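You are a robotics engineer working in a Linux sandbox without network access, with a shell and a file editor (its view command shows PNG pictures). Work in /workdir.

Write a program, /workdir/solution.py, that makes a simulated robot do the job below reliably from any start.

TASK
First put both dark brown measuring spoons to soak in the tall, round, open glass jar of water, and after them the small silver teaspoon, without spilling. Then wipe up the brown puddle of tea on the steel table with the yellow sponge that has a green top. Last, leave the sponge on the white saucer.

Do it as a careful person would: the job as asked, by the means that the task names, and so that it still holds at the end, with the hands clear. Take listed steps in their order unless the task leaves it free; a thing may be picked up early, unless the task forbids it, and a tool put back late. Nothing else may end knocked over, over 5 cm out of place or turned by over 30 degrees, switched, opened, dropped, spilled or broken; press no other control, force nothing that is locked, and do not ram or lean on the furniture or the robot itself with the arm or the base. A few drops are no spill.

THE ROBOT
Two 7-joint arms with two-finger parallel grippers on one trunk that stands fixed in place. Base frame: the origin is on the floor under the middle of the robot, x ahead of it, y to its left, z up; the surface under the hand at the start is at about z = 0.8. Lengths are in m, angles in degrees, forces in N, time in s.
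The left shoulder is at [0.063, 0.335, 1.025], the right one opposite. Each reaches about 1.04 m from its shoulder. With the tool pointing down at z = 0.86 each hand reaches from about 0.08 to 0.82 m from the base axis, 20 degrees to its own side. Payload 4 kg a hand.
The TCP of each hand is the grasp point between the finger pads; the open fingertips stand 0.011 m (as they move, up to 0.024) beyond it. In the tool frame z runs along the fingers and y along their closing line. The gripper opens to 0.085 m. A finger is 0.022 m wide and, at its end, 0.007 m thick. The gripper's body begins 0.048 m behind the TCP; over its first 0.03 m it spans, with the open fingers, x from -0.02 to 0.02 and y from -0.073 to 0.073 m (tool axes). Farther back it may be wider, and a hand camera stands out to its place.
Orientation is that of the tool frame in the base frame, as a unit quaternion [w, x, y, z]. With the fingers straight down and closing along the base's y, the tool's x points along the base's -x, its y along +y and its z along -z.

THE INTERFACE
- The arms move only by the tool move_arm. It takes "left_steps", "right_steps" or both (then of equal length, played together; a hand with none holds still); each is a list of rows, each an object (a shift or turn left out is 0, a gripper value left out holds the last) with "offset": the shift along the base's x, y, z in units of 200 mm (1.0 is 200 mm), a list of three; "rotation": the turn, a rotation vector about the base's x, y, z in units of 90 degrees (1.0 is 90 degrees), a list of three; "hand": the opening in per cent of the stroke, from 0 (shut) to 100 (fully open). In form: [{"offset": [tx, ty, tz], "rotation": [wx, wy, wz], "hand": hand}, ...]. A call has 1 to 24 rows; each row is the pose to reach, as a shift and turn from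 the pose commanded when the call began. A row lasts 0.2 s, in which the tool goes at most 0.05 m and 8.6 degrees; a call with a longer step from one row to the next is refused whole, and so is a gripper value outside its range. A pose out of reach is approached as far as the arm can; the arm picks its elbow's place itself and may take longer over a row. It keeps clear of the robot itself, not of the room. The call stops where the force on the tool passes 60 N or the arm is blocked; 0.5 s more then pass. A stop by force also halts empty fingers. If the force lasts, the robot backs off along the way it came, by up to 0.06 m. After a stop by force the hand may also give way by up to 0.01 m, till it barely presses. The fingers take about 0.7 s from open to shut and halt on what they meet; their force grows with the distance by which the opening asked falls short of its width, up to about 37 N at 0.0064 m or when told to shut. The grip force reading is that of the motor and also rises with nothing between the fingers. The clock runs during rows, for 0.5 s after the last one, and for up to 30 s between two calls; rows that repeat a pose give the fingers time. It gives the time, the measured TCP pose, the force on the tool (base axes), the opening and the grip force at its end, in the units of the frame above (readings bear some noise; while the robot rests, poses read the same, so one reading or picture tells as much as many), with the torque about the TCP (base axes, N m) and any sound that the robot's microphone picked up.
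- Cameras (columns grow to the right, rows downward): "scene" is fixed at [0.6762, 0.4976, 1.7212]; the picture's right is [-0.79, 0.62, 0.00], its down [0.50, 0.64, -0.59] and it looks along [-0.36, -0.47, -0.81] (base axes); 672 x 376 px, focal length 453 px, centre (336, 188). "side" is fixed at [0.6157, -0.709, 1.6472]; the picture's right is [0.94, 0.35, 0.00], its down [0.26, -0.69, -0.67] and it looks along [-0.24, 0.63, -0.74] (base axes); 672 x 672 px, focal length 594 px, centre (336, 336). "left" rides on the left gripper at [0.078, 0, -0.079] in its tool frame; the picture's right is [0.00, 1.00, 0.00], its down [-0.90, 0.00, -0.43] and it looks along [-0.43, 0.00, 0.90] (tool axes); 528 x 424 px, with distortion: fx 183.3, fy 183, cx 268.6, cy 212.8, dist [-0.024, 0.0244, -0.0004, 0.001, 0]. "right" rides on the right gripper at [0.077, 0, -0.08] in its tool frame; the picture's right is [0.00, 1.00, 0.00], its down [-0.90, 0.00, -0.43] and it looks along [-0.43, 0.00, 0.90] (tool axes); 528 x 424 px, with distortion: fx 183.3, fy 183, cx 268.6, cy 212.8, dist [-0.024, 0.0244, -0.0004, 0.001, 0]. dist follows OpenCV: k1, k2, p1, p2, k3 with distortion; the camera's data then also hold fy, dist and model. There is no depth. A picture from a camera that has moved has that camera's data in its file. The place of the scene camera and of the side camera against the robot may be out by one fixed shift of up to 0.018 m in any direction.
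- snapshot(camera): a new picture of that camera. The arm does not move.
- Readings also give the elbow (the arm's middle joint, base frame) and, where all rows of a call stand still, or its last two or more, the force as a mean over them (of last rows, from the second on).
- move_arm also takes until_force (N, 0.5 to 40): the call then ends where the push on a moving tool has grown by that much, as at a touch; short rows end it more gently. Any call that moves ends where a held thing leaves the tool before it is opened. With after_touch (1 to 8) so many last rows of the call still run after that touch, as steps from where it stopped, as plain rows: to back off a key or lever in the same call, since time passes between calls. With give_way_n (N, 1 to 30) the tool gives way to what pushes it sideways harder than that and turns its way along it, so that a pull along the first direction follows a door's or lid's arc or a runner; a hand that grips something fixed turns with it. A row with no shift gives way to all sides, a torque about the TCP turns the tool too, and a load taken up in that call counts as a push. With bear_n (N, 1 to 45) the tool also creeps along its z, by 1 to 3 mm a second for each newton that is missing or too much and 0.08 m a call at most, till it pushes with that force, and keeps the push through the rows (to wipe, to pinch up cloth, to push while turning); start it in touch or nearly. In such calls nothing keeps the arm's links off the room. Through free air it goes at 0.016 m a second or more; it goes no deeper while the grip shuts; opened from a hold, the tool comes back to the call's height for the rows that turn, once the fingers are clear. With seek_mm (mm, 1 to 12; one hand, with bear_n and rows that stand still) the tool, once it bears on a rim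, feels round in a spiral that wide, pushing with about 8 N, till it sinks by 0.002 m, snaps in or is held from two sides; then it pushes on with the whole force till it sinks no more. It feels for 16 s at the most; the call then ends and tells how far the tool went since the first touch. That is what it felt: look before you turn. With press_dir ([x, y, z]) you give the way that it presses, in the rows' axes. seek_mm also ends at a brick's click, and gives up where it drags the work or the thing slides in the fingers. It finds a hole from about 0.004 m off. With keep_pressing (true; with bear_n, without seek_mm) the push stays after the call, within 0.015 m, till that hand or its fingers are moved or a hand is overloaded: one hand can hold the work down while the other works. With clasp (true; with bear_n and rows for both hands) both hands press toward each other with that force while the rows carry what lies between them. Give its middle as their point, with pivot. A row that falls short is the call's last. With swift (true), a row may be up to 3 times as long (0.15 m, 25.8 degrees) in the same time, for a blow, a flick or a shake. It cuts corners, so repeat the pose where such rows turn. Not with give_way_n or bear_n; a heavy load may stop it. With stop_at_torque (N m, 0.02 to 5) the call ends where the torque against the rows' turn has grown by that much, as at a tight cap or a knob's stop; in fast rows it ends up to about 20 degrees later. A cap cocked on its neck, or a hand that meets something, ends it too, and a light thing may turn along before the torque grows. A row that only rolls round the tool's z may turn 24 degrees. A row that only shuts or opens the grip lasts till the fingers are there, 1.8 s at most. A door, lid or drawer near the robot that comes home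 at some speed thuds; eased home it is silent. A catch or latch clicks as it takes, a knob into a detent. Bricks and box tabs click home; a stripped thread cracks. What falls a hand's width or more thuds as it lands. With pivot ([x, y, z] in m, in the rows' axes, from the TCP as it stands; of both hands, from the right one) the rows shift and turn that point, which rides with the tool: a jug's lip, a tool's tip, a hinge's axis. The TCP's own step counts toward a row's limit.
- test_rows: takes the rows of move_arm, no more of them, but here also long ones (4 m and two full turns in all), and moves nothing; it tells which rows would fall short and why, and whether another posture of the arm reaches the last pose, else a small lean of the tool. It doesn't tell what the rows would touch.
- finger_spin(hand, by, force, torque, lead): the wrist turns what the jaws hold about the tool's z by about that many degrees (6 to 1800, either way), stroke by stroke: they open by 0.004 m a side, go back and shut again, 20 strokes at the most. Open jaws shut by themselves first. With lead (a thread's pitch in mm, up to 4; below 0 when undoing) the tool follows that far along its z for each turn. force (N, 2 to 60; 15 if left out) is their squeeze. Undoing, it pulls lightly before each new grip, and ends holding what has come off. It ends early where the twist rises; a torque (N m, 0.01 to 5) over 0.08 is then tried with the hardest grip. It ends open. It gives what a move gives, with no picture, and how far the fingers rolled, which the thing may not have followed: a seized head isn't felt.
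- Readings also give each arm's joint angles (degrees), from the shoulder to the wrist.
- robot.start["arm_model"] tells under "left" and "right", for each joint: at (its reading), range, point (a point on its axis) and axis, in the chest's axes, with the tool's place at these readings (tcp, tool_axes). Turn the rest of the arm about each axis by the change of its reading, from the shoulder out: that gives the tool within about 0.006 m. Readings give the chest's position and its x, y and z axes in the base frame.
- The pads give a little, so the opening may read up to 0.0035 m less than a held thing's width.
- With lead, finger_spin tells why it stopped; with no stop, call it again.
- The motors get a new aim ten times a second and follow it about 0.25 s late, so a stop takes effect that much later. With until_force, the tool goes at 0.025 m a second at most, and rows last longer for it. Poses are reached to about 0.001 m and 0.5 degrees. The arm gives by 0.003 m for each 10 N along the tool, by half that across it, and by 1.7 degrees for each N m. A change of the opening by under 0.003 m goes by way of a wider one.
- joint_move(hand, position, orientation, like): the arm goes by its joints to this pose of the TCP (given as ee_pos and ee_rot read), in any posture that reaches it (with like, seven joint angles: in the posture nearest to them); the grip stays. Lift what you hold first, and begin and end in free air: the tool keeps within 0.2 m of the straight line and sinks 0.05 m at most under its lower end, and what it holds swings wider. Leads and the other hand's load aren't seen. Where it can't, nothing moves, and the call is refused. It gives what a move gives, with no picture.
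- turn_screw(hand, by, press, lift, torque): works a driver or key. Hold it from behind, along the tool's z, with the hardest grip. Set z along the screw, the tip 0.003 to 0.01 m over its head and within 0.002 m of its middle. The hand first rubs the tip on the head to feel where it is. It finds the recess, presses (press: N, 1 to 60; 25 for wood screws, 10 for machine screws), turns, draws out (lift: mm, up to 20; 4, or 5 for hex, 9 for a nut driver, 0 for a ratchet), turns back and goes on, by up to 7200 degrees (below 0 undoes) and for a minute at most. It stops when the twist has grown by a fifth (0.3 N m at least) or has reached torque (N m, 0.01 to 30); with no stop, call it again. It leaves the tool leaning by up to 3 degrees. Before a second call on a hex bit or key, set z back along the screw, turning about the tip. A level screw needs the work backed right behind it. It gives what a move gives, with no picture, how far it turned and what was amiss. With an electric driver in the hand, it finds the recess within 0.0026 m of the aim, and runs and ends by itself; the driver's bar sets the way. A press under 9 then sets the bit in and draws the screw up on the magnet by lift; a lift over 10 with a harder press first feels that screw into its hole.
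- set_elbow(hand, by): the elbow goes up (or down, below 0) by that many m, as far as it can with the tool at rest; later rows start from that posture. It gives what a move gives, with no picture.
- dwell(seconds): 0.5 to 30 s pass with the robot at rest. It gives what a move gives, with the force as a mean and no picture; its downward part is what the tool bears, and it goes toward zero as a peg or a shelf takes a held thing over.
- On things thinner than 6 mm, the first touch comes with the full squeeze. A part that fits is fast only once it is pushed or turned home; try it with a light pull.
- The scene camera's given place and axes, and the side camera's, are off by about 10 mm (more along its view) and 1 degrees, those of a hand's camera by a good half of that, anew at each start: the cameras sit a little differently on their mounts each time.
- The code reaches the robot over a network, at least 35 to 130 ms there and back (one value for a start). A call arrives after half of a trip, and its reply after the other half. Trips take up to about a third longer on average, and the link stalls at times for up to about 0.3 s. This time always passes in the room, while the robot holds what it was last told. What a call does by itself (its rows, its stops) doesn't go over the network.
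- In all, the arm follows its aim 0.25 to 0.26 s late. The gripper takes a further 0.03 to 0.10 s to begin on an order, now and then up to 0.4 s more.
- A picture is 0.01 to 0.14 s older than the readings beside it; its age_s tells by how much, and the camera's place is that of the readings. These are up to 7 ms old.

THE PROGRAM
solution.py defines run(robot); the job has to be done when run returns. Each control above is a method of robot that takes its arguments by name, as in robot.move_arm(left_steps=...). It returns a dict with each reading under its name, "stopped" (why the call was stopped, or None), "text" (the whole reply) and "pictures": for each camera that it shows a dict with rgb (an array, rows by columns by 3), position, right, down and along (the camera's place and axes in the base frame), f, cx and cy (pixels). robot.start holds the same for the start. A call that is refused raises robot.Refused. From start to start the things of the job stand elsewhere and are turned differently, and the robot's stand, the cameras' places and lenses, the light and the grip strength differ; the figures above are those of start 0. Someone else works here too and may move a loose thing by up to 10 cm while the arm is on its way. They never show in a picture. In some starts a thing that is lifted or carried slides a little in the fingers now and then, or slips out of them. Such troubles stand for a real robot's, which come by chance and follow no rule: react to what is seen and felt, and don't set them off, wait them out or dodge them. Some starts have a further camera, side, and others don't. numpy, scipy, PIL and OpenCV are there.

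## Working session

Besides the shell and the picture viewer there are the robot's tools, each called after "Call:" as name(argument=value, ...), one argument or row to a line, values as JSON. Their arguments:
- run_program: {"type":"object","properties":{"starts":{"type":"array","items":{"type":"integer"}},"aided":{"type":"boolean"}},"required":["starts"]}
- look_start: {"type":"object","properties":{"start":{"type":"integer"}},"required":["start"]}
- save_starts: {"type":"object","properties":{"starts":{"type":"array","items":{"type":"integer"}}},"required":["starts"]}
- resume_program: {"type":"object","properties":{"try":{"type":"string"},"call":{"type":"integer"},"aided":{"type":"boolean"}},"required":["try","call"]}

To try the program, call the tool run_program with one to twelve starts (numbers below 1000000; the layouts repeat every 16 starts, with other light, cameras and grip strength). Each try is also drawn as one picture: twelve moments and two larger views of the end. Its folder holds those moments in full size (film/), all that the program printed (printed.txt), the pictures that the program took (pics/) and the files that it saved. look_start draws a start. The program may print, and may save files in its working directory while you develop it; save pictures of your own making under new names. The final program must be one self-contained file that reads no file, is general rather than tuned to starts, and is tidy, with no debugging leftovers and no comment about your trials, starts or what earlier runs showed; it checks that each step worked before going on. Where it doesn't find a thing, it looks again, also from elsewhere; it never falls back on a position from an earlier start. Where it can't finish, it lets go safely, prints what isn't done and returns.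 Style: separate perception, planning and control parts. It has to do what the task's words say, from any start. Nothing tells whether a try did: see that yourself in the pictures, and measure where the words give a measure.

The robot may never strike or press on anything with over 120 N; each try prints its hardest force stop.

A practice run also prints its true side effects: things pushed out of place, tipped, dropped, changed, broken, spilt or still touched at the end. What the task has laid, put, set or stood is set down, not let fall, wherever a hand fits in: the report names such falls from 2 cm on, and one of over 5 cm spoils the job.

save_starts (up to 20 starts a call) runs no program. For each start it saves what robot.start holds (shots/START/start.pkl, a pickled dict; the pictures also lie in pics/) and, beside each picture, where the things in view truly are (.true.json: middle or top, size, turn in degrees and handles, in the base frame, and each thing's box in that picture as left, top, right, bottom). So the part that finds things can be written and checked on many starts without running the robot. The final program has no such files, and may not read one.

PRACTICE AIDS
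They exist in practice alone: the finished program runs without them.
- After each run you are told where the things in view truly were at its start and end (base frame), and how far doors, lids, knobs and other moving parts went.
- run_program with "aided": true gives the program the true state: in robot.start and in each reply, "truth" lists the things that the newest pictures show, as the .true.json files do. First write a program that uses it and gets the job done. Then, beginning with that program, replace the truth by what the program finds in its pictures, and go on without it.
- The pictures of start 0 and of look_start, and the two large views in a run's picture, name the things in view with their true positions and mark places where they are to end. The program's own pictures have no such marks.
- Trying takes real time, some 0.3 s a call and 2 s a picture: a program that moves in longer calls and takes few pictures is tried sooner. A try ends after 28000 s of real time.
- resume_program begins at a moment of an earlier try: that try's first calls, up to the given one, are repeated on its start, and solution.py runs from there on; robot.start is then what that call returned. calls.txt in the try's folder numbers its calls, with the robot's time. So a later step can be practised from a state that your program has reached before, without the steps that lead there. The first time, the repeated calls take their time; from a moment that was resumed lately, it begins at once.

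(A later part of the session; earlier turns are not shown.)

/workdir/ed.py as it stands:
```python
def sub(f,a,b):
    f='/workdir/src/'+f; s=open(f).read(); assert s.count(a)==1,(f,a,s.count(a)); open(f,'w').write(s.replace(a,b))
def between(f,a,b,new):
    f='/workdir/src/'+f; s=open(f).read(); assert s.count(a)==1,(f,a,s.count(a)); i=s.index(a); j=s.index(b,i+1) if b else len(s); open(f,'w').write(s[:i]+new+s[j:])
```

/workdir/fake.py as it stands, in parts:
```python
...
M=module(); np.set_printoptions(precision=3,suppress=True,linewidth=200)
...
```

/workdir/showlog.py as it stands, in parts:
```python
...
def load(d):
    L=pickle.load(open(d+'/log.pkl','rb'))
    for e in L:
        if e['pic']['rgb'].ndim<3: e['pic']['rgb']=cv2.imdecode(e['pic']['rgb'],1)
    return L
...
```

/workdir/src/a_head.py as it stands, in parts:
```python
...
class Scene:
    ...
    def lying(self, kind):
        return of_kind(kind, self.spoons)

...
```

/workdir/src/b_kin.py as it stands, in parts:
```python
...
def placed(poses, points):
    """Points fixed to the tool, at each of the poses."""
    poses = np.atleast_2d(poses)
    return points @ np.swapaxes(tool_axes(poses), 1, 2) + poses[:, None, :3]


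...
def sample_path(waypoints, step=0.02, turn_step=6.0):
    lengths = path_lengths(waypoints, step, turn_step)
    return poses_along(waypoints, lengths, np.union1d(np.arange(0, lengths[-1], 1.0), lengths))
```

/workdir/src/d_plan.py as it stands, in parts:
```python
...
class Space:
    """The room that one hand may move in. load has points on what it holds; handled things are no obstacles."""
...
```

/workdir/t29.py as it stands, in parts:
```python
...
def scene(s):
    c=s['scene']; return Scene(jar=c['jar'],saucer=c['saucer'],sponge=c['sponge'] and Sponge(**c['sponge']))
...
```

```bash
cd /workdir; cat src/e_ctl.py; cat src/x_spy.py
```

```text
# ======================================================================================
# Control
# ======================================================================================

class Setback(Exception):
    """A step did not work out; the table has to be looked at again."""


@dataclass
class Load:
    """What a hand holds: points on it in the tool frame, the grasp that took it, and where the hand last had it."""
    points: np.ndarray
    grasp: Grasp
    last_pose: np.ndarray


class Arm:
    """Moves one arm through poses and keeps its latest readings."""

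    MAX_ROWS = 20

    def __init__(self, robot, side):
        self.robot, self.side = robot, side
        self.reply = robot.start
        self.mount = stated_mount(robot.start["pictures"][side], self.pose)
        self.load = None

    def view(self):
        return View(self.robot.snapshot(camera=self.side)["pictures"][self.side], self.pose, self.mount)

    def reading(self, name):
        return self.reply[f"{self.side}_{name}"]

    @property
    def opening(self):
        return self.reading("opening")

    @property
    def pose(self):
        """The measured pose."""
        w, x, y, z = self.reading("ee_rot")
        turned = Rotation.from_quat([x, y, z, w]) * Rotation.from_euler("y", 180, degrees=True)
        yaw, roll, pitch = turned.as_euler("ZXY", degrees=True)
        pose = np.array([*self.reading("ee_pos"), yaw, -pitch, roll])
        swing = bearing(pose[:3] - WRIST_TO_TCP * tool_axes(pose)[:, 2] - shoulder(self.side))
        rough = rough_yaw(self.side, MIRROR[self.side] * swing, self.reading("joint angles")[6])
        pose[3] = rough + wrap(yaw - rough)
        return pose

    @property
    def line(self):
        """Shoulder, elbow, wrist and TCP."""
        pose = self.pose
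        return np.array([shoulder(self.side), self.reading("elbow"), pose[:3] - WRIST_TO_TCP * tool_axes(pose)[:, 2], pose[:3]])

    @property
    def body(self):
        """Points on the hand and on what it holds, in the tool frame."""
        return np.vstack([hand_points(self.opening), *([self.load.points] if self.load else [])])

    def is_at(self, pose, tolerance, turn_tolerance):
        turned = Rotation.from_matrix(tool_axes(pose) @ tool_axes(self.pose).T).magnitude()
        return np.linalg.norm(pose[:3] - self.pose[:3]) < tolerance and np.degrees(turned) < turn_tolerance

    def play(self, poses, opening=None, **options):
        """One call of move_arm. Returns why it did not get to the last pose, or None."""
        offsets = (poses[:, :3] - self.pose[:3]) / 0.2
        turns = Rotation.from_matrix(tool_axes(poses) @ tool_axes(self.pose).T).as_rotvec(degrees=True) / 90
        rows = [{"offset": offset.tolist(), "rotation": rotation.tolist()} for offset, rotation in zip(offsets, turns)]
        if opening is not None:
            rows[0]["hand"] = stroke_percent(opening)
        try:
            self.reply = self.robot.move_arm(**{f"{self.side}_steps": rows}, **options)
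        except self.robot.Refused as refusal:
            return str(refusal)
        stopped = self.reply["stopped"]
        if self.load:
            self.load.last_pose = self.pose
            if self.opening < THINNEST_HANDLE or "left the tool" in (stopped or ""):
                self.load, stopped = None, "what it held slipped out"
        if not stopped and not self.is_at(poses[-1], 0.02 if "bear_n" in options else 0.007, 3.0):
            stopped = "the arm fell short"
        return stopped

    def follow(self, waypoints, step=None, turn_step=7.5, opening=None, **options):
        """Goes through the waypoints, easing in and out. Returns why it did not arrive, or None."""
        waypoints = np.vstack([self.pose, waypoints])
        lengths = path_lengths(waypoints, step or (0.03 if self.load else 0.04), turn_step)
        if lengths[-1] < 0.07 and opening is None:
            return None
        calls = int(np.ceil(lengths[-1] / (self.MAX_ROWS - 2)))
        for begin, end in itertools.pairwise(np.linspace(0, lengths[-1], calls + 1)):
            rows = np.arange(int(np.ceil(end - begin)) + 2)
            speed = np.minimum(np.minimum(rows + 1, rows[::-1] + 1) / 3, 1)
            poses = poses_along(waypoints, lengths, begin + (end - begin) * np.cumsum(speed) / speed.sum())
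            if stopped := self.play(poses, opening, **options):
                return stopped
            opening = None
        return None

    def move(self, waypoints, **options):
        if stopped := self.follow(waypoints, **options):
            raise Setback(f"the {self.side} arm did not arrive: {stopped}")

    def touch(self, waypoints, step, force=2.5):
        """Creeps through the waypoints; True if it met something on the way."""
        stopped = self.follow(waypoints, step=step, turn_step=2.0, until_force=force)
        if stopped and "as much as was asked" not in stopped:
            raise Setback(f"the {self.side} arm did not arrive: {stopped}")
        return bool(stopped)

    def rise(self, height):
        self.move(shifted(self.pose, dz=height), step=0.015)

    def trim(self, goal):
        """Takes out what the arm is off by, at the end of a move."""
        if not self.is_at(goal, 0.0015, 1.0):
            self.move(goal, step=0.01)

    def straighten(self):
        """The elbow creeps round from move to move, but the plans count on it being up. Needs free air."""
        if abs(self.reading("joint angles")[2]) > 30:
            with contextlib.suppress(self.robot.Refused):
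                self.reply = self.robot.joint_move(
                    hand=self.side, position=list(self.reading("ee_pos")), orientation=list(self.reading("ee_rot")),
                    like=np.nan_to_num(joint_angles(self.side, self.pose)[0]).tolist())

    def set_opening(self, opening):
        self.reply = self.robot.move_arm(**{f"{self.side}_steps": [{"hand": stroke_percent(opening)}]})

    def let_go(self, opening):
        self.load = None
        self.set_opening(opening)


def stroke_percent(opening):
    return float(np.clip(100 * opening / FULL_OPENING, 0, 100))



import pickle,time,traceback,sys
LOG=[];OUT=open('dbg.txt','w')
np.set_printoptions(precision=4,suppress=True,linewidth=250)
def D(*a): print(*a,file=OUT,flush=True)
def chain():
    f=sys._getframe(2); n=[]
    while f:
        if isinstance(f.f_locals.get('self'),Job) and not f.f_code.co_name.startswith('<'): n.append(f.f_code.co_name)
        f=f.f_back
    return [x for x in n if x not in('go','look','go_to_look','look_down_on','travel','persist')] or ['-']
class Spy:
    def __init__(s,robot):
        s.r=robot; s.start=robot.start; s.Refused=robot.Refused; s.last=robot.start
        for c,p in s.start['pictures'].items(): s.keep(c,'start',p,s.start)
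    def keep(s,c,tag,pic,r):
        T=r.get('truth'); T=T['things'] if isinstance(T,dict) else T
        LOG.append(dict(cam=c,tag=tag,pic=pic,truth=T,read={a:v for a,v in s.last.items() if a not in('pictures','text','truth')},
            mount={a.side:a.mount for a in JOB[0].arms} if JOB else None,scene=plain(JOB[0].scene) if JOB else None))
        if T and tag not in('start','sweep'): D('    truth',[(t['name'][:5],t['centre'],t.get('yaw'),t.get('tilt')) for t in T if any(n in t['name'] for n in('spoon','jar','sponge','saucer'))])
    def __getattr__(s,n):
        def f(**k):
            r=getattr(s.r,n)(**k); tag=chain()[0]
            if n=='snapshot':
                D(f"  pic {len(LOG)} {k['camera']} {tag}"); s.keep(k['camera'],tag,r['pictures'][k['camera']],r)
            else:
                s.last=r; h='left' if 'left_steps' in k or k.get('hand')=='left' else 'right'
                D(f"  {r['time']:6.1f} {tag[:14]:14} {h[0]} {len(k.get(h+'_steps',[])):2} {''.join(x[0].upper() for x in k if 'steps' not in x):1} p{r[h+'_ee_pos']} q{[round(x) for x in r[h+'_joint angles']]} F{r[h+'_force']} w{r[h+'_opening']} g{r[h+'_grasp_force']} {(r['stopped'] or '')[:80]} {r.get('sound','')}")
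            return r
        return f
def plain(x):
    if isinstance(x,SpoonKind): return x.name+('' if x.bowl_depth>0 else ' down')
    if isinstance(x,Hold): return dict(kind=plain(x.kind),axes=x.axes,origin=x.origin)
    if hasattr(x,'__dataclass_fields__'): return {k:plain(getattr(x,k)) for k in x.__dataclass_fields__}
    if isinstance(x,(list,tuple)): return [plain(v) for v in x]
    return x
def brief(x):
    if isinstance(x,Spoon): return f'{plain(x.kind)}{x.place}'
    if isinstance(x,Hold): return f'hold bowl{x.bowl} end{x.end} ang {x.angle:.1f}'
    if isinstance(x,(list,tuple)): return '['+', '.join(brief(v) for v in x)+']'
    if isinstance(x,np.ndarray) and x.size>40: return f'{x.shape} mean {x.mean(0)}'
    if isinstance(x,Outline): return 'outline'
    if isinstance(x,float): return f'{x:.3f}'
    return ' '.join(str(x).split())
def traced(name):
    g=globals()[name]
    def f(*a,**k):
        t=time.process_time(); r=g(*a,**k); D(f'    {name} {brief(r)} ({time.process_time()-t:.1f}s)')
        if name=='find_hold' and LOG: LOG[-1]['hold']=plain(a[1])
        return r
    globals()[name]=f
for _n in [n for n in list(globals()) if n.startswith('find_')]+'locate still_there sponge_in_fingers plan_dip spoon_grasp sponge_grasp saucer_grasp wiping_strokes'.split(): traced(_n)
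JOB=[]
_init=Job.__init__
def _j(s,robot): _init(s,robot); JOB[:]=[s]
Job.__init__=_j
_si=Setback.__init__
def _s(s,*a): _si(s,*a); D('SETBACK',*a)
Setback.__init__=_s
_run=run
def run(robot):
    LOG.clear(); JOB.clear(); spy=Spy(robot)
    try: _run(spy)
    except Exception: D(traceback.format_exc()); print('EXC',traceback.format_exc()[-400:])
    print('t',spy.last['time'])
    for e in LOG: e['pic']={**e['pic'],'rgb':cv2.imencode('.png',e['pic']['rgb'])[1]}
    pickle.dump(LOG,open('log.pkl','wb'))
```

```bash
cd /workdir; cat src/f_job.py
```

```text
# ======================================================================================
# The job
# ======================================================================================

SPOONS_TO_SOAK = {MEASURING_SPOON: 2, TEASPOON: 1}
WIPING_FORCE = 6.0
ABOVE_SPONGE = -0.28

# Poses (x, y, z, yaw, pitch) from which the hand cameras see the table; the sets are used in turn.
SURVEYS = (
    {"right": ((0.45, -0.22, 1.12, -60, 0), (0.58, -0.10, 1.10, -180, -10), (0.40, -0.36, 1.10, -180, 0)),
     "left": ((0.45, 0.25, 1.12, 60, 0), (0.60, 0.22, 1.10, 180, -10), (0.36, 0.12, 1.10, 180, 0),
              (0.38, 0.42, 1.10, 180, 0))},
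    {"right": ((0.55, -0.36, 1.11, -150, 0), (0.56, -0.02, 1.11, -220, 0), (0.34, -0.12, 1.10, -150, 0)),
     "left": ((0.56, 0.42, 1.11, 150, 0), (0.58, 0.08, 1.11, 220, 0), (0.44, 0.18, 1.10, 270, 0),
              (0.32, 0.28, 1.10, 150, 0))},
)


def needed(thing, trouble):
    if thing is None:
        raise Setback(trouble)
    return thing


class Job:
    """The left hand does the spoons and the right hand the sponge. Each step can be run again after a setback."""

    def __init__(self, robot):
        self.robot = robot
        self.left, self.right = self.arms = Arm(robot, "left"), Arm(robot, "right")
        self.scene = Scene()
        self.soaking = {kind.name: 0 for kind in SPOONS_TO_SOAK}
        self.last_load = {}
        self.surveys = itertools.cycle(SURVEYS)
        self.sidesteps = (0.012 * np.append(heading(angle), 0) for angle in itertools.count(0, 137))

    # ---- Getting about ----

    def space(self, arm, *handled):
        other = self.right if arm is self.left else self.left
        return Space(self.scene, arm.side, other.line, arm.load and arm.load.points, handled)

    def cruise(self, arm):
        return LOW_CRUISE if arm is self.right and arm.load else HIGH_CRUISE

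    def go(self, arm, way, opening=None):
        arm.move(needed(way, f"the {arm.side} hand has no free way"), opening=opening)
        if not arm.load and arm.pose[2] > HANDLES_TOP_Z + 0.07:
            arm.straighten()

    def travel(self, arm, goal, *handled, opening=None):
        self.go(arm, self.space(arm, *handled).route(arm.pose, goal, arm.body, self.cruise(arm)), opening)

    def park(self, arm):
        outward = -MIRROR[arm.side]
        goal = np.array([0.45, 0.42 * outward, 1.13, outward * np.clip(outward * arm.pose[3], 60, 270), 0, 0])
        if not arm.is_at(goal, 0.06, 15):
            self.travel(arm, goal)

    def go_to_look(self, arm, targets, spots, liked_yaw=None, opening=None):
        self.go(arm, way_to_look(self.space(arm), arm.pose, arm.body, self.cruise(arm), targets, spots, liked_yaw,
                                 lowest=-0.15 if arm.load else -0.55), opening)

    def look(self, arm, targets, spots, **options):
        """A view of the targets from near the first good spot, never twice from the very same place."""
        self.go_to_look(arm, targets, spots + next(self.sidesteps), **options)
        return arm.view().down_to(ABOVE_SPONGE) if arm.load else arm.view()

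    def look_down_on(self, arm, middle, radius, heights=(0.24, 0.3), **options):
        outward = bearing(middle - shoulder(arm.side)[:2])
        return self.look(arm, ring(middle, radius, TABLE_Z), spots_over(middle, heights, outward), **options)

    def look_from_both_sides(self, arm, targets, heights, **options):
        """Two views, from a little to the left and to the right of the targets."""
        middle = targets[:, :2].mean(0)
        outward = bearing(middle - shoulder(arm.side)[:2])
        return [self.look(arm, targets, spots_over(middle + aside * heading(outward + 90), heights, outward), **options)
                for aside in (0.045, -0.045)]

    # ---- Finding the things ----

    def sweep(self):
        """Views of the whole table, for each arm."""
        views = {arm: [] for arm in self.arms}
        survey = next(self.surveys)
        for arm in (self.right, self.left):
            for pose in np.pad(survey[arm.side], ((0, 0), (0, 1))):
                with contextlib.suppress(Setback):
                    self.go(arm, self.space(arm).route(arm.pose, pose, hand_points(FULL_OPENING), HIGH_CRUISE), FULL_OPENING)
                    views[arm].append(arm.view())
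            self.park(arm)
        return views

    def get_bearings(self):
        """The first look at the table, which also calibrates the hand cameras."""
        first = {arm: View(self.robot.start["pictures"][arm.side], arm.pose, arm.mount) for arm in self.arms}
        calibrations = {arm: Calibration([first[arm], *views]) for arm, views in self.sweep().items()}

        def all_views():
            return [view.with_mount(camera.mount) for camera in calibrations.values() for view in camera.views]

        landmarks = find_landmarks(all_views())
        for arm, camera in calibrations.items():
            camera.refine(landmarks)
            arm.mount = camera.mount
        self.find_things(all_views())

    def find_things(self, views):
        scene = self.scene
        if (jar := find_jar(views, TABLE_GRID, scene.jar)) is not None:
            scene.jar = jar
        if (saucer := find_saucer(views, TABLE_GRID)) is not None:
            scene.saucer = saucer
        scene.sponge = find_sponge(views, TABLE_GRID, scene.saucer) or scene.sponge
        scene.spoons, scene.guesses = [], scene.spoons
        guesses = []
        for kind in SPOONS_TO_SOAK:
            if count := self.still_to_soak(kind):
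                for rank, (sure, spoon) in enumerate(possible_spoons(views, kind, TABLE_GRID, count, scene)[:count + 2]):
                    (scene.spoons if sure >= 1 and rank < count else guesses).append(spoon)
        scene.guesses = guesses
        if scene.puddle is None:
            scene.puddle = scene.tea = find_puddle(views, scene.sponge)
        scene.note_open_ground()

    def look_into_jar(self):
        """Two views from over the jar, which tell where it is and how the measuring spoons stand in it."""
        scene, jar = self.scene, needed(self.scene.jar, "the jar is not found")
        targets = np.vstack([ring(jar, JAR_RADIUS, TABLE_Z), [[*jar, JAR_RIM_Z]]])
        views = self.look_from_both_sides(self.left, targets, (0.37, 0.41), liked_yaw=180)
        scene.jar = needed(find_jar(views, grid_round(jar, 0.17), jar), "the jar is not where it was")
        scene.standing = find_standing(views, scene.jar)
        return views

    # ---- The spoons ----

    def still_to_soak(self, kind):
        return SPOONS_TO_SOAK[kind] - self.soaking[kind.name]

    def soak_spoons(self):
        """Sees to it that all spoons soak in the jar, one kind after the other."""
        needed(self.scene.jar, "the jar is not found")
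        if self.last_load:
            self.look_into_jar()
        for kind in SPOONS_TO_SOAK:
            while self.still_to_soak(kind):
                if spoon := self.look_for_spoon(kind):
                    self.dip_spoon(self.pick_spoon(kind, spoon))
                elif not self.fell_into_jar(kind):
                    raise Setback(f"no {kind.name} is found")
                self.soaking[kind.name] += 1
                self.check_spoons_soak()

    def fell_into_jar(self, kind):
        """For a spoon that is not found on the table. Silver hardly shows in the jar, so its last place has to tell."""
        if kind.name not in self.last_load:
            return False
        if kind.dark:
            return len(self.scene.standing) > self.soaking[kind.name]
        pose = self.last_load[kind.name].last_pose
        return distance(pose, self.scene.jar) < 0.1 and pose[2] > JAR_RIM_Z - 0.03

    def check_spoons_soak(self):
        """Each spoon that was put in has to be seen in the jar, or else nowhere round it."""
        scene = self.scene
        self.park(self.right)
        views = self.look_into_jar()
        for kind in SPOONS_TO_SOAK:
            if self.soaking[kind.name] > (len(scene.standing) if kind.dark else 0):
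                known = scene.lying(kind)
                seen = find_spoons(views, kind, grid_round(scene.jar, 0.24), len(known) + 1, scene)
                if any(all(distance(spoon.middle, other.middle) > 0.02 for other in known) for spoon in seen):
                    self.soaking[kind.name] -= 1
                    raise Setback(f"a {kind.name} did not stay in the jar")

    def look_for_spoon(self, kind):
        """Looks at the known spoons from left to right, where the hand last had one, and at the guesses."""
        places = sorted(self.scene.lying(kind), key=lambda spoon: -spoon.middle[1])
        if load := self.last_load.get(kind.name):
            places.append(Spoon(kind, load.last_pose[:2], load.last_pose[3] + 180))
        for place in places + of_kind(kind, self.scene.guesses):
            with contextlib.suppress(Setback):
                return self.look_at_spoon(kind, place)
        return None

    def look_at_spoon(self, kind, spoon):
        """The spoon of this kind that now lies nearest to the given one, seen from close by."""
        views = self.look_from_both_sides(self.left, np.array([spoon.point(0), spoon.point(kind.length)]), (0.24, 0.3),
                                          liked_yaw=(spoon.angle + 180) % 360)
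        seen = find_spoons(views, kind, grid_round(spoon.middle, 0.22), self.still_to_soak(kind), self.scene)
        self.scene.update_spoons(seen)
        return needed(best_of((-distance(other.middle, spoon.middle), other) for other in seen),
                      f"the {kind.name} is not where it was")

    def pick_spoon(self, kind, spoon):
        arm = self.left
        for _ in range(3):
            grasp = needed(spoon_grasp(self.space(arm, spoon), spoon), f"the hand can't get at the {kind.name}")
            if self.straddle(spoon, grasp):
                return self.pinch(spoon, grasp)
            arm.rise(0.05)
            spoon = self.look_at_spoon(kind, spoon)
        raise Setback(f"the fingers don't get round the {kind.name}")

    def straddle(self, spoon, grasp):
        """Brings the fingertips down to the table; True if the spoon's handle lies between them."""
        arm = self.left
        self.travel(arm, grasp.above(0.04), spoon, opening=grasp.opening)
        arm.trim(grasp.above(0.04))
        if arm.touch(grasp.above(0.005), 0.005):
            return False
        arm.touch(grasp.above(-0.005), 0.001)
        return (arm.pose[2] < grasp.pose[2] + 0.002
                and still_there(arm.view().down_to(0.28), SPOON_OUTLINES[spoon.kind], spoon.place, 0.004))

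    def pinch(self, spoon, grasp):
        arm, kind = self.left, spoon.kind
        arm.move(shifted(arm.pose, dz=0.0008), step=0.002)
        arm.set_opening(0)
        if not THINNEST_HANDLE < arm.opening < kind.width(kind.grip_at) + 0.004:
            arm.set_opening(grasp.opening)
            raise Setback(f"the fingers missed the {kind.name}")
        hold = Hold.taken(spoon, grasp.pose)
        arm.load = self.last_load[kind.name] = Load(hold.points(), grasp, arm.pose)
        self.scene.spoons.remove(spoon)
        arm.rise(0.05)
        return hold

    def jar_has_moved(self):
        jar, view = self.scene.jar, self.right.view()
        if still_there(view, WATER_OUTLINE, np.append(jar, 0), 0.004):
            return False
        self.scene.jar = needed(find_jar([view], grid_round(jar, 0.17), jar), "the jar is not where it was")
        return distance(jar, self.scene.jar) > 0.005

    def dip_spoon(self, hold):
        """Lowers the spoon into the jar, bowl first and as far as the hand fits, and lets go there.

        The right camera watches the jar, which the left one can't see meanwhile.
        """
        arm, yaw, blocked = self.left, None, []
        for _ in range(8):
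            dip = needed(plan_dip(self.space(arm, self.scene.jar), hold, yaw, blocked), "the spoon has no way into the jar")
            yaw = dip.release[3]
            self.travel(arm, dip.over)
            arm.trim(dip.over)
            self.go_to_look(self.right, ring(self.scene.jar, 0.08, WATER_Z), spots_beside_jar(self.scene.jar, yaw))
            jar_moved = self.jar_has_moved()
            planned, hold = hold, needed(find_hold(arm.view(), hold, arm.opening), "the spoon is not seen in the fingers")
            arm.load.points = hold.points()
            if jar_moved or np.linalg.norm(hold.bowl - planned.bowl) > 0.003:
                continue
            arm.touch(dip.release, 0.005)
            short = arm.pose[2] - dip.release[2]
            if short > 0.01 and dip.bowl_z + short > WATER_Z - 0.015:
                blocked.append(dip.spot)
            elif not self.jar_has_moved():
                arm.let_go(release_opening(hold))
                return arm.rise(0.08)
            arm.move(dip.over, step=0.015)
        raise Setback("the spoon does not go down into the jar")

    # ---- The sponge ----

    def pick_sponge(self, tea=None):
        arm, scene = self.right, self.scene
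        self.park(self.left)
        sponge = needed(scene.sponge, "the sponge is not found")
        for _ in range(3):
            view = self.look_down_on(arm, sponge.middle, 0.055, opening=FULL_OPENING)
            sponge = scene.sponge = needed(find_sponge([view], grid_round(sponge.middle, 0.19), scene.saucer),
                                           "the sponge is not where it was")
            handled = (sponge, scene.saucer) if sponge.raised else (sponge,)
            grasp = needed(sponge_grasp(self.space(arm, *handled), sponge, tea), "the hand can't get at the sponge")
            self.travel(arm, grasp.above(0.045), *handled)
            if (still_there(arm.view().down_to(0.4), SPONGE_OUTLINES[sponge.bottom_z], sponge.place, 0.004)
                    and not arm.touch(grasp.pose, 0.005)):
                arm.set_opening(SPONGE_SQUEEZE)
                arm.load, scene.sponge = Load(sponge_points(), grasp, arm.pose), None
                arm.rise(0.04)
                return self.check_sponge_held()
            arm.move(grasp.above(0.06), step=0.015)
        raise Setback("the fingers don't get round the sponge")

    def check_sponge_held(self):
        if not sponge_in_fingers(self.right.view()):
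            raise Setback("the sponge does not sit well in the fingers")

    def wipe_up(self):
        arm, scene = self.right, self.scene
        puddle = needed(scene.puddle, "the puddle is not found")
        if not arm.load:
            self.pick_sponge(scene.tea)
        for _ in range(3):
            self.wipe(needed(wiping_strokes(self.space(arm), scene.tea, arm.pose[3], arm.load.grasp.pose[4]),
                             "there is no room to wipe"))
            views = self.look_from_both_sides(arm, ring(puddle.mean(0), 0.05, TABLE_Z), (0.25, 0.3))
            scene.tea = find_tea_left(views, puddle)
            if not len(scene.tea):
                return
        raise Setback("tea is still left on the table")

    def wipe(self, strokes):
        arm = self.right
        self.travel(arm, shifted(strokes[0], dz=0.035))
        if not arm.touch(shifted(strokes[0], dz=-0.006), 0.003):
            raise Setback("the sponge did not meet the table")
        arm.move(shifted(strokes[1:], dz=arm.pose[2] - strokes[0, 2]), step=0.01, bear_n=WIPING_FORCE)
        arm.rise(0.05)
        self.check_sponge_held()

    def leave_sponge_on_saucer(self):
        arm, scene = self.right, self.scene
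        needed(scene.saucer, "the saucer is not found")
        if not arm.load:
            self.pick_sponge()
        for _ in range(3):
            view = self.look_down_on(arm, scene.saucer, 0.06, heights=(0.27, 0.32))
            scene.saucer = needed(find_saucer([view], grid_round(scene.saucer, 0.2)), "the saucer is not where it was")
            grasp = needed(saucer_grasp(self.space(arm, scene.saucer), arm.pose[3], arm.load.grasp.pose[4]),
                           "the hand can't get over the saucer")
            self.travel(arm, grasp.above(0.045), scene.saucer)
            if still_there(arm.view().down_to(ABOVE_SPONGE), SAUCER_OUTLINE, np.append(scene.saucer, 0), 0.006):
                self.set_down(arm, grasp)
                return self.check_sponge_on_saucer()
        raise Setback("the saucer is not under the sponge")

    def check_sponge_on_saucer(self):
        scene = self.scene
        views, grid = [self.look_down_on(self.right, scene.saucer, SAUCER_RADIUS)], grid_round(scene.saucer, 0.2)
        scene.saucer = needed(find_saucer(views, grid), "the saucer is not where it was")
        scene.sponge = needed(find_sponge(views, grid, scene.saucer), "the sponge is not seen on the saucer")
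        if distance(scene.sponge.middle, scene.saucer) > 0.022:
            raise Setback("the sponge is off the saucer's middle")

    # ---- Setting down, and starting over ----

    def set_down(self, arm, grasp):
        """Lowers what the hand holds till it rests, and only then opens."""
        arm.touch(grasp.above(-0.015), 0.003, force=2.0)
        arm.move(shifted(arm.pose, dz=0.0012), step=0.002)
        arm.let_go(grasp.opening)
        arm.rise(0.06)

    def clear_hands(self):
        """Puts back what a hand holds, and takes both hands away from the table."""
        for arm in (self.right, self.left):
            with contextlib.suppress(Setback):
                if arm.pose[2] < HANDLES_TOP_Z + 0.1:
                    arm.rise(0.04)
                if arm.load:
                    self.travel(arm, arm.load.grasp.above(0.05))
                    self.set_down(arm, arm.load.grasp)
            for _ in range(2):
                with contextlib.suppress(Setback):
                    self.park(arm)

    def persist(self, step, tries):
        """Runs a step; after a setback it looks the table over and runs it again. True once it has worked."""
        for attempt in range(tries):
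            try:
                if attempt:
                    self.clear_hands()
                    self.find_things([view for views in self.sweep().values() for view in views])
                step()
                return True
            except Setback as setback:
                print(f"Setback: {setback}.")
        self.clear_hands()
        return False


def run(robot):
    job = Job(robot)
    steps = (("find the things", job.get_bearings, 2),
             ("put all the spoons to soak", job.soak_spoons, 14),
             ("wipe up the tea", job.wipe_up, 7),
             ("leave the sponge on the saucer", job.leave_sponge_on_saucer, 7))
    not_done = [name for name, step, tries in steps if not job.persist(step, tries)]
    job.clear_hands()
    print("Not done: " + "; ".join(not_done) + "." if not_done else "The job is done.")
```

```bash
cd /workdir; cat fake.py; cat fake2.py
```

```text
"""kinematic stand-in for the robot with stubbed perception, to catch plain errors before a real run"""
import sys,pickle,json,numpy as np,time,copy,types,traceback
from scipy.spatial.transform import Rotation as Rot
def module():
    M=types.ModuleType('M'); sys.modules['M']=M
    exec(compile(''.join(open('src/'+f).read() for f in 'a_head.py b_kin.py c_see.py d_plan.py e_ctl.py f_job.py'.split()),'solution.py','exec'),M.__dict__); return M
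M=module(); np.set_printoptions(precision=3,suppress=True,linewidth=200)
PUD={0:(.589,-.127),1:(.588,-.126),2:(.639,-.126),3:(.64,-.177),4:(.688,-.074),5:(.639,-.177),6:(.589,-.127),7:(.69,-.178),8:(.639,-.127),9:(.639,-.077),10:(.639,-.126),11:(.636,-.175)}
def layout(n):
    T={}
    for c in('scene','side','left','right'):
        for t in json.load(open(f'shots/{n}/pics/000_{c}.true.json'))['things']: T[(t['name'],tuple(t['centre']))]=t
    sc=M.Scene()
    for t in T.values():
        c=np.array(t['centre'][:2])
        if t['name']=='measuring spoon': sc.spoons.append(M.Spoon(M.MEASURING_SPOON,c,t['yaw']))
        if t['name']=='teaspoon': sc.spoons.append(M.Spoon(M.TEASPOON,c,t['yaw']))
        if 'jar' in t['name']: sc.jar=c
        if t['name']=='saucer': sc.saucer=c
        if t['name']=='sponge':
            k=np.array(t['corners'])[:,:2]; e=max([k[1]-k[0],k[2]-k[1]],key=np.linalg.norm); sc.sponge=M.Sponge(c,float(M.bearing(e)),0.8)
    g=M.grid_round(np.array(PUD.get(n,(.64,-.127))),0.04); sc.puddle=g[M.distance(g,g.mean((0,1)))<0.038]
    return sc
class Fake:
    class Refused(Exception): pass
    def __init__(s,n,verbose):
        s.start=pickle.load(open(f'shots/{n}/start.pkl','rb')); s.s=dict(s.start); s.s['stopped']=None; s.v=verbose; s.sc=layout(n); s.worst=99
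    def snapshot(s,camera): return dict(pictures={camera:s.start['pictures'][camera]})
    def joint_move(s,**k): return s.s
    def move_arm(s,left_steps=None,right_steps=None,**k):
        h='left' if left_steps else 'right'; rows=left_steps or right_steps; assert len(rows)<=24
        q=s.s[h+'_ee_rot']; R0=Rot.from_quat([*q[1:],q[0]]); p0=np.array(s.s[h+'_ee_pos']); pp,Rp=p0,R0; s.s=dict(s.s); s.s['stopped']=None
        for r in rows:
            p=p0+0.2*np.array(r.get('offset',[0,0,0])); R=Rot.from_rotvec(np.array(r.get('rotation',[0,0,0]))*np.pi/2)*R0
            assert np.linalg.norm(p-pp)<=0.05 and np.degrees((R*Rp.inv()).magnitude())<=8.6,(np.linalg.norm(p-pp),np.degrees((R*Rp.inv()).magnitude())); pp,Rp=p,R
            if 'hand' in r: s.s[h+'_opening']=r['hand']*0.00085 or s.width
            if 'until_force' in k and (M.placed(np.array([*p,0,0,0]),np.zeros((1,3)))[0,0]+R.apply(M.hand_points(s.s[h+'_opening'] if h=='left' else 0.047)[:6]))[:,2].min()<(-0.0005+0.8 if h=='left' else 0.8055): s.s['stopped']='as much as was asked'; break
        q=R.as_quat(); s.s[h+'_ee_pos']=np.round(p,4).tolist(); s.s[h+'_ee_rot']=[q[3],*q[:3]]
        yaw,roll,pitch=(R*Rot.from_euler('y',180,degrees=True)).as_euler('ZXY',degrees=True); po=np.array([*p,yaw,-pitch,roll])
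        j=s.s[h+'_joint angles']=M.joint_angles(h,po)[0].tolist(); s.s[h+'_elbow']=(M.shoulder(h)+M.turn(2,M.MIRROR[h]*j[0])@M.turn(1,j[1])@[0,0,M.UPPER_ARM]).tolist(); s.s['time']+=0.2*len(rows)+0.5
        if s.v: print(f"{s.s['time']:6.1f}",h[0],len(rows),po,np.round(j),sys._getframe(4).f_code.co_name)
        return s.s
def one(n,verbose=False):
    f=Fake(n,verbose); sc=f.sc; out=[]; st={'n':0}
    class Cal:
        def __init__(s,v): s.views=v; s.mount=v[0].mount
        def refine(s,l): pass
    M.Calibration=Cal; M.find_landmarks=lambda v:[]
    M.find_jar=lambda *a:sc.jar; M.find_saucer=lambda *a:sc.saucer; M.find_puddle=lambda *a:sc.puddle
    def fs(v,g,s):
        if sys._getframe(1).f_code.co_name=='check_sponge_on_saucer': return M.Sponge(sc.saucer,0,0.81)
        return sc.sponge
    M.find_sponge=fs
    M.find_spoons=lambda v,kind,g,count,scene:[copy.copy(x) for x in (scene.lying(kind) if len(v)<3 else sc.lying(kind))][:count]
    M.still_there=lambda *a:True; M.sponge_in_fingers=lambda v:True; M.find_hold=lambda v,h,o:h; M.find_tea_left=lambda *a:[]
    def stand(v,jar):
        st['n']+=1
        return [np.array([[-0.025,0.01,0.824],[0.052,-0.02,0.973]]),np.array([[0.01,0.024,0.824],[0.01,-0.055,0.973]])][:st['n']]
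    M.find_standing=stand
    pd=M.plan_dip
    def plan(*a):
        t=time.process_time(); d=pd(*a); out.append(f'dip {d and d.release} bz {d and round(d.bowl_z,3)} {time.process_time()-t:.1f}s'); return d
    wr=M.winding_route; sg,pg=M.spoon_grasp,M.sponge_grasp
    def spg(sp,x):
        g=sg(sp,x); f.width=x.kind.width(x.kind.grip_at)
        if g and (abs(M.wrap(g.pose[3]-180-x.angle))>1 or g.pose[4:].any()): out.append(f'odd {x.kind.name} skew {M.wrap(g.pose[3]-180-x.angle):.0f} {g.pose[4:]}')
        return g
    def pgg(sp,x,tea):
        t=time.process_time(); g=pg(sp,x,tea)
        if g and (abs(M.wrap(g.pose[3]-x.angle,180))>1 or g.pose[4:].any()): out.append(f'odd sponge skew {M.wrap(g.pose[3]-x.angle,180):.0f} {g.pose[4:]} {time.process_time()-t:.1f}s')
        return g
    M.spoon_grasp,M.sponge_grasp=spg,pgg
    def wind(*a):
        t=time.process_time(); d=wr(*a); out.append(f"wind {a[0]} {d and np.array(d).round(2).tolist()} {time.process_time()-t:.1f}s"); return d
    M.winding_route=wind; M.plan_dip=plan; M.print=lambda *a:out.append(' '.join(map(str,a))); t=time.process_time()
    try: M.run(f)
    except Exception: out.append(traceback.format_exc())
    M.plan_dip=pd; M.winding_route=wr; M.spoon_grasp,M.sponge_grasp=sg,pg
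    return f"== {n} t {f.s['time']:.0f} cpu {time.process_time()-t:.0f}\n  "+'\n  '.join(out)
if __name__=='__main__':
    a=[int(x) for x in sys.argv[1:]]
    if len(a)==1: print(one(a[0],True))
    else:
        from multiprocessing import Pool
        for o in Pool(2).map(one,a or range(16)): print(o)
import fake,numpy as np,sys,itertools
M=fake.M; base=fake.layout
def rand(n):
    r=np.random.default_rng(n); off=r.choice([-0.05,0,0.05],2)
    U=lambda x0,x1,y0,y1: np.array([r.uniform(x0,x1),r.uniform(y0,y1)])+off
    while True:
        sc=M.Scene(); sc.spoons=[M.Spoon(M.MEASURING_SPOON,np.array([0.422,0.199])+off,0.),M.Spoon(M.MEASURING_SPOON,np.array([0.419,0.128])+off,0.),M.Spoon(M.TEASPOON,U(0.33,0.55,0.25,0.58),r.uniform(-180,180))]
        sc.jar=U(0.5,0.79,-0.06,0.42); sc.sponge=M.Sponge(U(0.32,0.62,-0.3,0.19),r.uniform(0,180),0.8); sc.saucer=U(0.35,0.69,-0.5,-0.14)
        pud=np.array([0.639,-0.127])+off; g=M.grid_round(pud,0.04); sc.puddle=g[M.distance(g,pud)<0.04]
        B=list(sc.blocks())+[(0,pud,pud,0.04,0)]
        if all(a[0] is b[0] or M.segment_distance(np.linspace(a[1],a[2],20),b[1],b[2]).min()-a[3]-b[3]>0.015 for a,b in itertools.combinations(B,2)): return sc
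class F(fake.Fake):
    def __init__(s,n,v):
        fake.layout=lambda k:rand(n); super().__init__(n%16,v)
Base=fake.Fake; fake.Fake=F
def one(n):
    o=fake.one(n); sc=rand(n)
    if 'Setback' in o or 'Trace' in o: o+=f"\n  L jar {sc.jar} tea {sc.spoons[2].place} m {sc.spoons[0].middle} sponge {sc.sponge.place} saucer {sc.saucer}"
    return o
if __name__=='__main__':
    a=[int(x) for x in sys.argv[1:]]
    if len(a)==1: print(fake.one(a[0],True))
    else:
        from multiprocessing import Pool
        for o in Pool(2).imap(one,range(*a) if len(a)==2 else a): print(o,flush=True)
```

```bash
cd /workdir; cp -r src src_bak5; python - <<'E'
s=open('fake.py').read()
a="    M.find_spoons=lambda v,kind,g,count,scene:[copy.copy(x) for x in (scene.lying(kind) if len(v)<3 else sc.lying(kind))][:count]\n"
b="    M.possible_spoons=lambda v,kind,g,count,scene:[(2.0,copy.copy(x)) for x in (scene.lying(kind) if len(v)<3 else sc.lying(kind))]\n"
assert a in s; s=s.replace(a,b)
a="    M.spoon_grasp,M.sponge_grasp=spg,pgg\n"
b=a+"""    rt=M.Space.route
    def route(sp,st,go,body,cr):
        t=time.process_time(); w=rt(sp,st,go,body,cr)
        if w is not None and sp.load is not None and sp.side=='left':
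            c=M.placed(M.sample_path([st,*w]),sp.load.mean(0)[None])[:,0]; o=0.36+0.45*(c[:,2]-0.8)-c[:,0]
            out.append(f'carry over {o[0]:.3f} max {o.max():.3f} end {o[-1]:.3f} mean+ {np.maximum(o,0).mean():.3f} n {len(o)} top {c[:,2].max():.2f} {time.process_time()-t:.1f}s')
        return w
    M.Space.route=route
"""
s=s.replace(a,b).replace("    M.plan_dip=pd;","    M.Space.route=rt; M.plan_dip=pd;")
open('fake.py','w').write(s)
from ed import *
sub('x_spy.py',"'locate still_there","'possible_spoons still_there")
E
time python fake.py 2>&1 | grep -v "^  dip"
```

```text
== 0 t 236 cpu 9
  carry over -0.006 max -0.006 end -0.189 mean+ 0.000 n 42 top 1.09 0.3s
  carry over -0.003 max 0.033 end -0.190 mean+ 0.004 n 53 top 1.12 0.2s
  carry over 0.057 max 0.057 end -0.196 mean+ 0.013 n 39 top 1.07 0.1s
  The job is done.
== 1 t 235 cpu 10
  carry over -0.007 max 0.027 end -0.012 mean+ 0.007 n 36 top 1.09 0.3s
  wind [  0.299   0.128   0.872 180.     -0.      0.   ] [[0.41, 0.03, 1.19, 253.27, 85.23, 0.0], [0.5, -0.02, 1.18, 270.0, 92.88, 0.0]] 0.2s
  carry over -0.004 max 0.078 end -0.008 mean+ 0.032 n 26 top 1.09 0.5s
  carry over 0.003 max 0.049 end -0.006 mean+ 0.024 n 39 top 1.07 0.0s
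  wind [  0.513   0.152   0.868 -92.545  -0.      0.   ] [[0.49, 0.12, 1.12, -180.29, -9.11, 0.0], [0.5, -0.2, 1.05, -92.78, 4.46, 0.0], [0.63, -0.15, 0.85, -185.0, 0.61, 0.0], [0.64, -0.09, 0.86, -225.0, 0.0, 0.0]] 1.4s
  The job is done.
== 2 t 249 cpu 10
  carry over -0.056 max -0.017 end -0.229 mean+ 0.000 n 52 top 1.09 0.3s
  wind [  0.727   0.331   1.06  320.     75.877   0.   ] [[0.62, 0.37, 1.08, 295.98, 20.55, 0.0], [0.67, 0.36, 1.08, 180.0, -12.0, 0.0]] 0.1s
  carry over -0.053 max 0.010 end -0.237 mean+ 0.001 n 57 top 1.12 0.3s
  wind [  0.721   0.309   1.067 320.     87.877   0.   ] [[0.68, 0.39, 1.07, 305.21, 22.28, 0.0], [0.66, 0.39, 1.08, 180.0, -12.0, 0.0]] 0.1s
  carry over -0.031 max -0.001 end -0.236 mean+ 0.000 n 73 top 1.11 0.2s
  The job is done.
== 3 t 237 cpu 7
  carry over -0.056 max 0.038 end -0.201 mean+ 0.004 n 38 top 1.09 0.3s
  carry over -0.053 max 0.006 end -0.199 mean+ 0.000 n 53 top 1.12 0.2s
  carry over -0.071 max -0.018 end -0.201 mean+ 0.000 n 73 top 1.11 0.1s
  The job is done.
== 4 t 228 cpu 9
  carry over -0.107 max -0.020 end -0.110 mean+ 0.000 n 45 top 1.09 0.2s
  wind [  0.399   0.178   0.872 180.      0.      0.   ] [[0.51, 0.09, 1.19, 261.67, 85.18, 0.0], [0.59, 0.04, 1.18, 280.0, 92.88, 0.0]] 0.2s
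  carry over -0.104 max -0.018 end -0.106 mean+ 0.000 n 27 top 1.09 0.5s
  carry over -0.053 max 0.011 end -0.104 mean+ 0.001 n 54 top 1.11 0.2s
  wind [   0.393    0.058    0.868 -143.13    -0.       0.   ] [[0.5, -0.22, 0.9, -161.39, 4.15, 0.0], [0.64, -0.11, 0.87, -175.69, -0.11, 0.0], [0.7, -0.03, 0.86, -165.0, 0.0, 0.0]] 0.6s
  wind [   0.701   -0.032    0.875 -165.       0.       0.   ] [[0.66, -0.12, 0.88, -152.65, -5.2, 0.0], [0.59, -0.09, 0.97, -150.0, 0.0, 0.0]] 0.0s
  The job is done.
== 5 t 241 cpu 7
  carry over -0.057 max 0.058 end -0.051 mean+ 0.011 n 47 top 1.12 0.2s
  carry over -0.054 max 0.007 end -0.048 mean+ 0.000 n 43 top 1.12 0.1s
  odd teaspoon skew 12 [0. 0.]
  carry over 0.023 max 0.101 end -0.047 mean+ 0.043 n 83 top 1.11 0.2s
  The job is done.
== 6 t 243 cpu 8
  carry over -0.007 max 0.087 end -0.131 mean+ 0.023 n 42 top 1.09 0.2s
  carry over -0.004 max 0.082 end -0.128 mean+ 0.022 n 55 top 1.12 0.2s
  carry over 0.071 max 0.095 end -0.127 mean+ 0.050 n 63 top 1.11 0.2s
  The job is done.
== 7 t 239 cpu 7
  carry over -0.107 max -0.107 end -0.307 mean+ 0.000 n 47 top 1.09 0.1s
  wind [  0.806   0.2     1.06  330.     75.877   0.   ] [[0.64, 0.32, 1.06, 275.71, -2.65, 0.0], [0.73, 0.24, 1.08, 180.0, -12.0, 0.0]] 0.1s
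  carry over -0.104 max 0.012 end -0.314 mean+ 0.001 n 54 top 1.12 0.1s
  wind [  0.799   0.176   1.068 310.     87.877   0.   ] [[0.66, 0.12, 1.08, 278.68, 17.29, 0.0], [0.66, 0.16, 1.07, 250.22, -10.82, 0.0], [0.78, 0.28, 1.06, 135.0, -25.0, 0.0]] 0.2s
  carry over -0.062 max -0.062 end -0.315 mean+ 0.000 n 36 top 1.07 0.0s
  wind [  0.78    0.187   1.07  330.     91.525  -0.   ] [[0.66, 0.31, 1.06, 280.68, 2.13, -0.0], [0.73, 0.24, 1.08, 180.0, -12.0, 0.0]] 0.1s
  The job is done.
== 8 t 242 cpu 9
  carry over -0.057 max 0.037 end -0.243 mean+ 0.004 n 43 top 1.09 0.2s
  wind [  0.743   0.368   1.06  340.     75.877   0.   ] [[0.64, 0.4, 1.08, 312.97, 21.97, 0.0], [0.68, 0.4, 1.08, 180.0, -12.0, 0.0]] 0.1s
  carry over -0.054 max 0.000 end -0.253 mean+ 0.000 n 57 top 1.12 0.3s
  wind [  0.737   0.346   1.067 320.     87.877  -0.   ] [[0.6, 0.47, 1.06, 272.0, -0.06, -0.0], [0.68, 0.42, 1.08, 180.0, -12.0, 0.0]] 0.1s
  carry over 0.012 max 0.012 end -0.252 mean+ 0.001 n 38 top 1.07 0.2s
  wind [  0.718   0.357   1.07  320.     91.525   0.   ] [[0.63, 0.51, 1.08, 319.81, 29.31, 0.0], [0.7, 0.42, 1.07, 219.97, -10.42, 0.0], [0.68, 0.4, 1.08, 180.0, -12.0, 0.0]] 0.1s
  The job is done.
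== 9 t 242 cpu 8
  carry over -0.057 max -0.034 end -0.163 mean+ 0.000 n 50 top 1.12 0.3s
  carry over -0.054 max 0.053 end -0.162 mean+ 0.008 n 56 top 1.12 0.2s
  carry over 0.026 max 0.026 end -0.160 mean+ 0.009 n 34 top 1.07 0.0s
  The job is done.
== 10 t 226 cpu 8
  carry over -0.057 max 0.037 end -0.091 mean+ 0.005 n 35 top 1.09 0.3s
  wind [  0.349   0.128   0.872 180.     -0.      0.   ] [[0.52, 0.17, 1.15, 276.0, 58.12, 0.0], [0.6, 0.12, 1.18, 251.47, 82.14, 0.0], [0.57, 0.07, 1.18, 290.0, 92.88, 0.0]] 0.1s
  carry over -0.054 max -0.037 end -0.088 mean+ 0.000 n 35 top 1.09 0.4s
  carry over -0.047 max -0.015 end -0.085 mean+ 0.000 n 37 top 1.07 0.0s
  The job is done.
== 11 t 233 cpu 8
  carry over -0.057 max -0.013 end -0.183 mean+ 0.000 n 49 top 1.09 0.3s
  wind [  0.677  -0.039   1.06  300.     75.877   0.   ] [[0.55, 0.09, 1.06, 254.28, -5.66, 0.0], [0.64, -0.01, 1.08, 180.0, -12.0, 0.0]] 0.1s
  carry over -0.054 max 0.016 end -0.181 mean+ 0.001 n 53 top 1.12 0.3s
  wind [  0.667  -0.06    1.068 300.     87.877  -0.   ] [[0.58, 0.11, 1.07, 305.63, 27.33, -0.0], [0.64, 0.01, 1.08, 180.0, -12.0, 0.0]] 0.1s
  carry over -0.030 max 0.063 end -0.183 mean+ 0.013 n 38 top 1.07 0.2s
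  wind [  0.655  -0.048   1.07  300.     91.525   0.   ] [[0.56, 0.08, 1.06, 253.83, 0.9, 0.0], [0.65, 0.0, 1.08, 165.0, -12.0, 0.0]] 0.1s
  The job is done.
== 12 t 230 cpu 8
  carry over -0.057 max -0.015 end -0.138 mean+ 0.000 n 45 top 1.09 0.2s
  wind [  0.349   0.128   0.872 180.      0.      0.   ] [[0.54, 0.07, 1.19, 263.54, 85.97, 0.0], [0.62, 0.02, 1.18, 280.0, 92.88, 0.0]] 0.2s
  carry over -0.054 max -0.041 end -0.134 mean+ 0.000 n 27 top 1.09 0.5s
  carry over -0.068 max 0.002 end -0.132 mean+ 0.000 n 45 top 1.07 0.1s
  wind [   0.46    -0.012    0.868 -192.319   -0.       0.   ] [[0.48, -0.07, 0.85, -222.86, 2.58, 0.0], [0.61, -0.16, 0.89, -216.61, -4.95, 0.0], [0.69, -0.11, 0.86, -240.0, 0.0, 0.0]] 0.1s
  The job is done.
== 13 t 238 cpu 8
  carry over -0.107 max -0.053 end -0.235 mean+ 0.000 n 50 top 1.09 0.1s
  wind [  0.731   0.252   1.06  310.     75.877   0.   ] [[0.62, 0.29, 1.08, 287.6, 19.68, 0.0], [0.68, 0.28, 1.08, 180.0, -12.0, 0.0]] 0.1s
  carry over -0.104 max -0.025 end -0.240 mean+ 0.000 n 55 top 1.12 0.1s
  wind [  0.725   0.228   1.068 310.     87.877   0.   ] [[0.68, 0.31, 1.07, 296.29, 22.44, 0.0], [0.69, 0.32, 1.07, 219.97, -10.47, 0.0], [0.68, 0.31, 1.08, 180.0, -12.0, 0.0]] 0.1s
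  carry over -0.074 max -0.041 end -0.239 mean+ 0.000 n 53 top 1.11 0.2s
  wind [  0.708   0.242   1.07  310.     91.525   0.   ] [[0.67, 0.31, 1.07, 296.58, 24.12, 0.0], [0.68, 0.29, 1.08, 180.0, -12.0, 0.0]] 0.1s
  The job is done.
== 14 t 235 cpu 8
  carry over -0.057 max -0.057 end -0.237 mean+ 0.000 n 47 top 1.09 0.3s
  wind [  0.729   0.079   1.06  290.     75.877  -0.   ] [[0.63, 0.22, 1.07, 300.98, 23.19, -0.0], [0.69, 0.11, 1.08, 180.0, -12.0, 0.0]] 0.1s
  carry over -0.054 max -0.014 end -0.233 mean+ 0.000 n 53 top 1.12 0.2s
  wind [  0.719   0.058   1.068 300.     87.877   0.   ] [[0.6, 0.19, 1.06, 256.16, -2.39, 0.0], [0.68, 0.13, 1.08, 180.0, -12.0, 0.0]] 0.1s
  carry over -0.033 max -0.013 end -0.235 mean+ 0.000 n 57 top 1.11 0.2s
  wind [  0.707   0.07    1.07  300.     91.525   0.   ] [[0.6, 0.2, 1.06, 256.8, -1.16, 0.0], [0.69, 0.11, 1.08, 180.0, -12.0, 0.0]] 0.1s
  The job is done.
== 15 t 243 cpu 8
  carry over -0.056 max 0.015 end -0.235 mean+ 0.001 n 34 top 1.09 0.1s
  wind [  0.727  -0.01    1.06  290.     75.877   0.   ] [[0.57, 0.12, 1.06, 248.27, -5.76, 0.0], [0.66, 0.03, 1.08, 180.0, -12.0, 0.0]] 0.1s
  carry over -0.053 max -0.012 end -0.231 mean+ 0.000 n 53 top 1.12 0.2s
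  wind [  0.717  -0.031   1.068 300.     87.877   0.   ] [[0.61, 0.1, 1.06, 253.25, -0.28, 0.0], [0.69, 0.06, 1.08, 165.0, -12.0, 0.0]] 0.1s
  odd teaspoon skew 12 [0. 0.]
  carry over 0.035 max 0.051 end -0.233 mean+ 0.013 n 80 top 1.11 0.2s
  wind [  0.705  -0.019   1.07  300.     91.525   0.   ] [[0.58, 0.11, 1.06, 257.12, -0.94, 0.0], [0.67, 0.03, 1.08, 180.0, -12.0, 0.0]] 0.1s
  The job is done.
real	1m8.117s
user	2m10.650s
sys	0m2.680s
```

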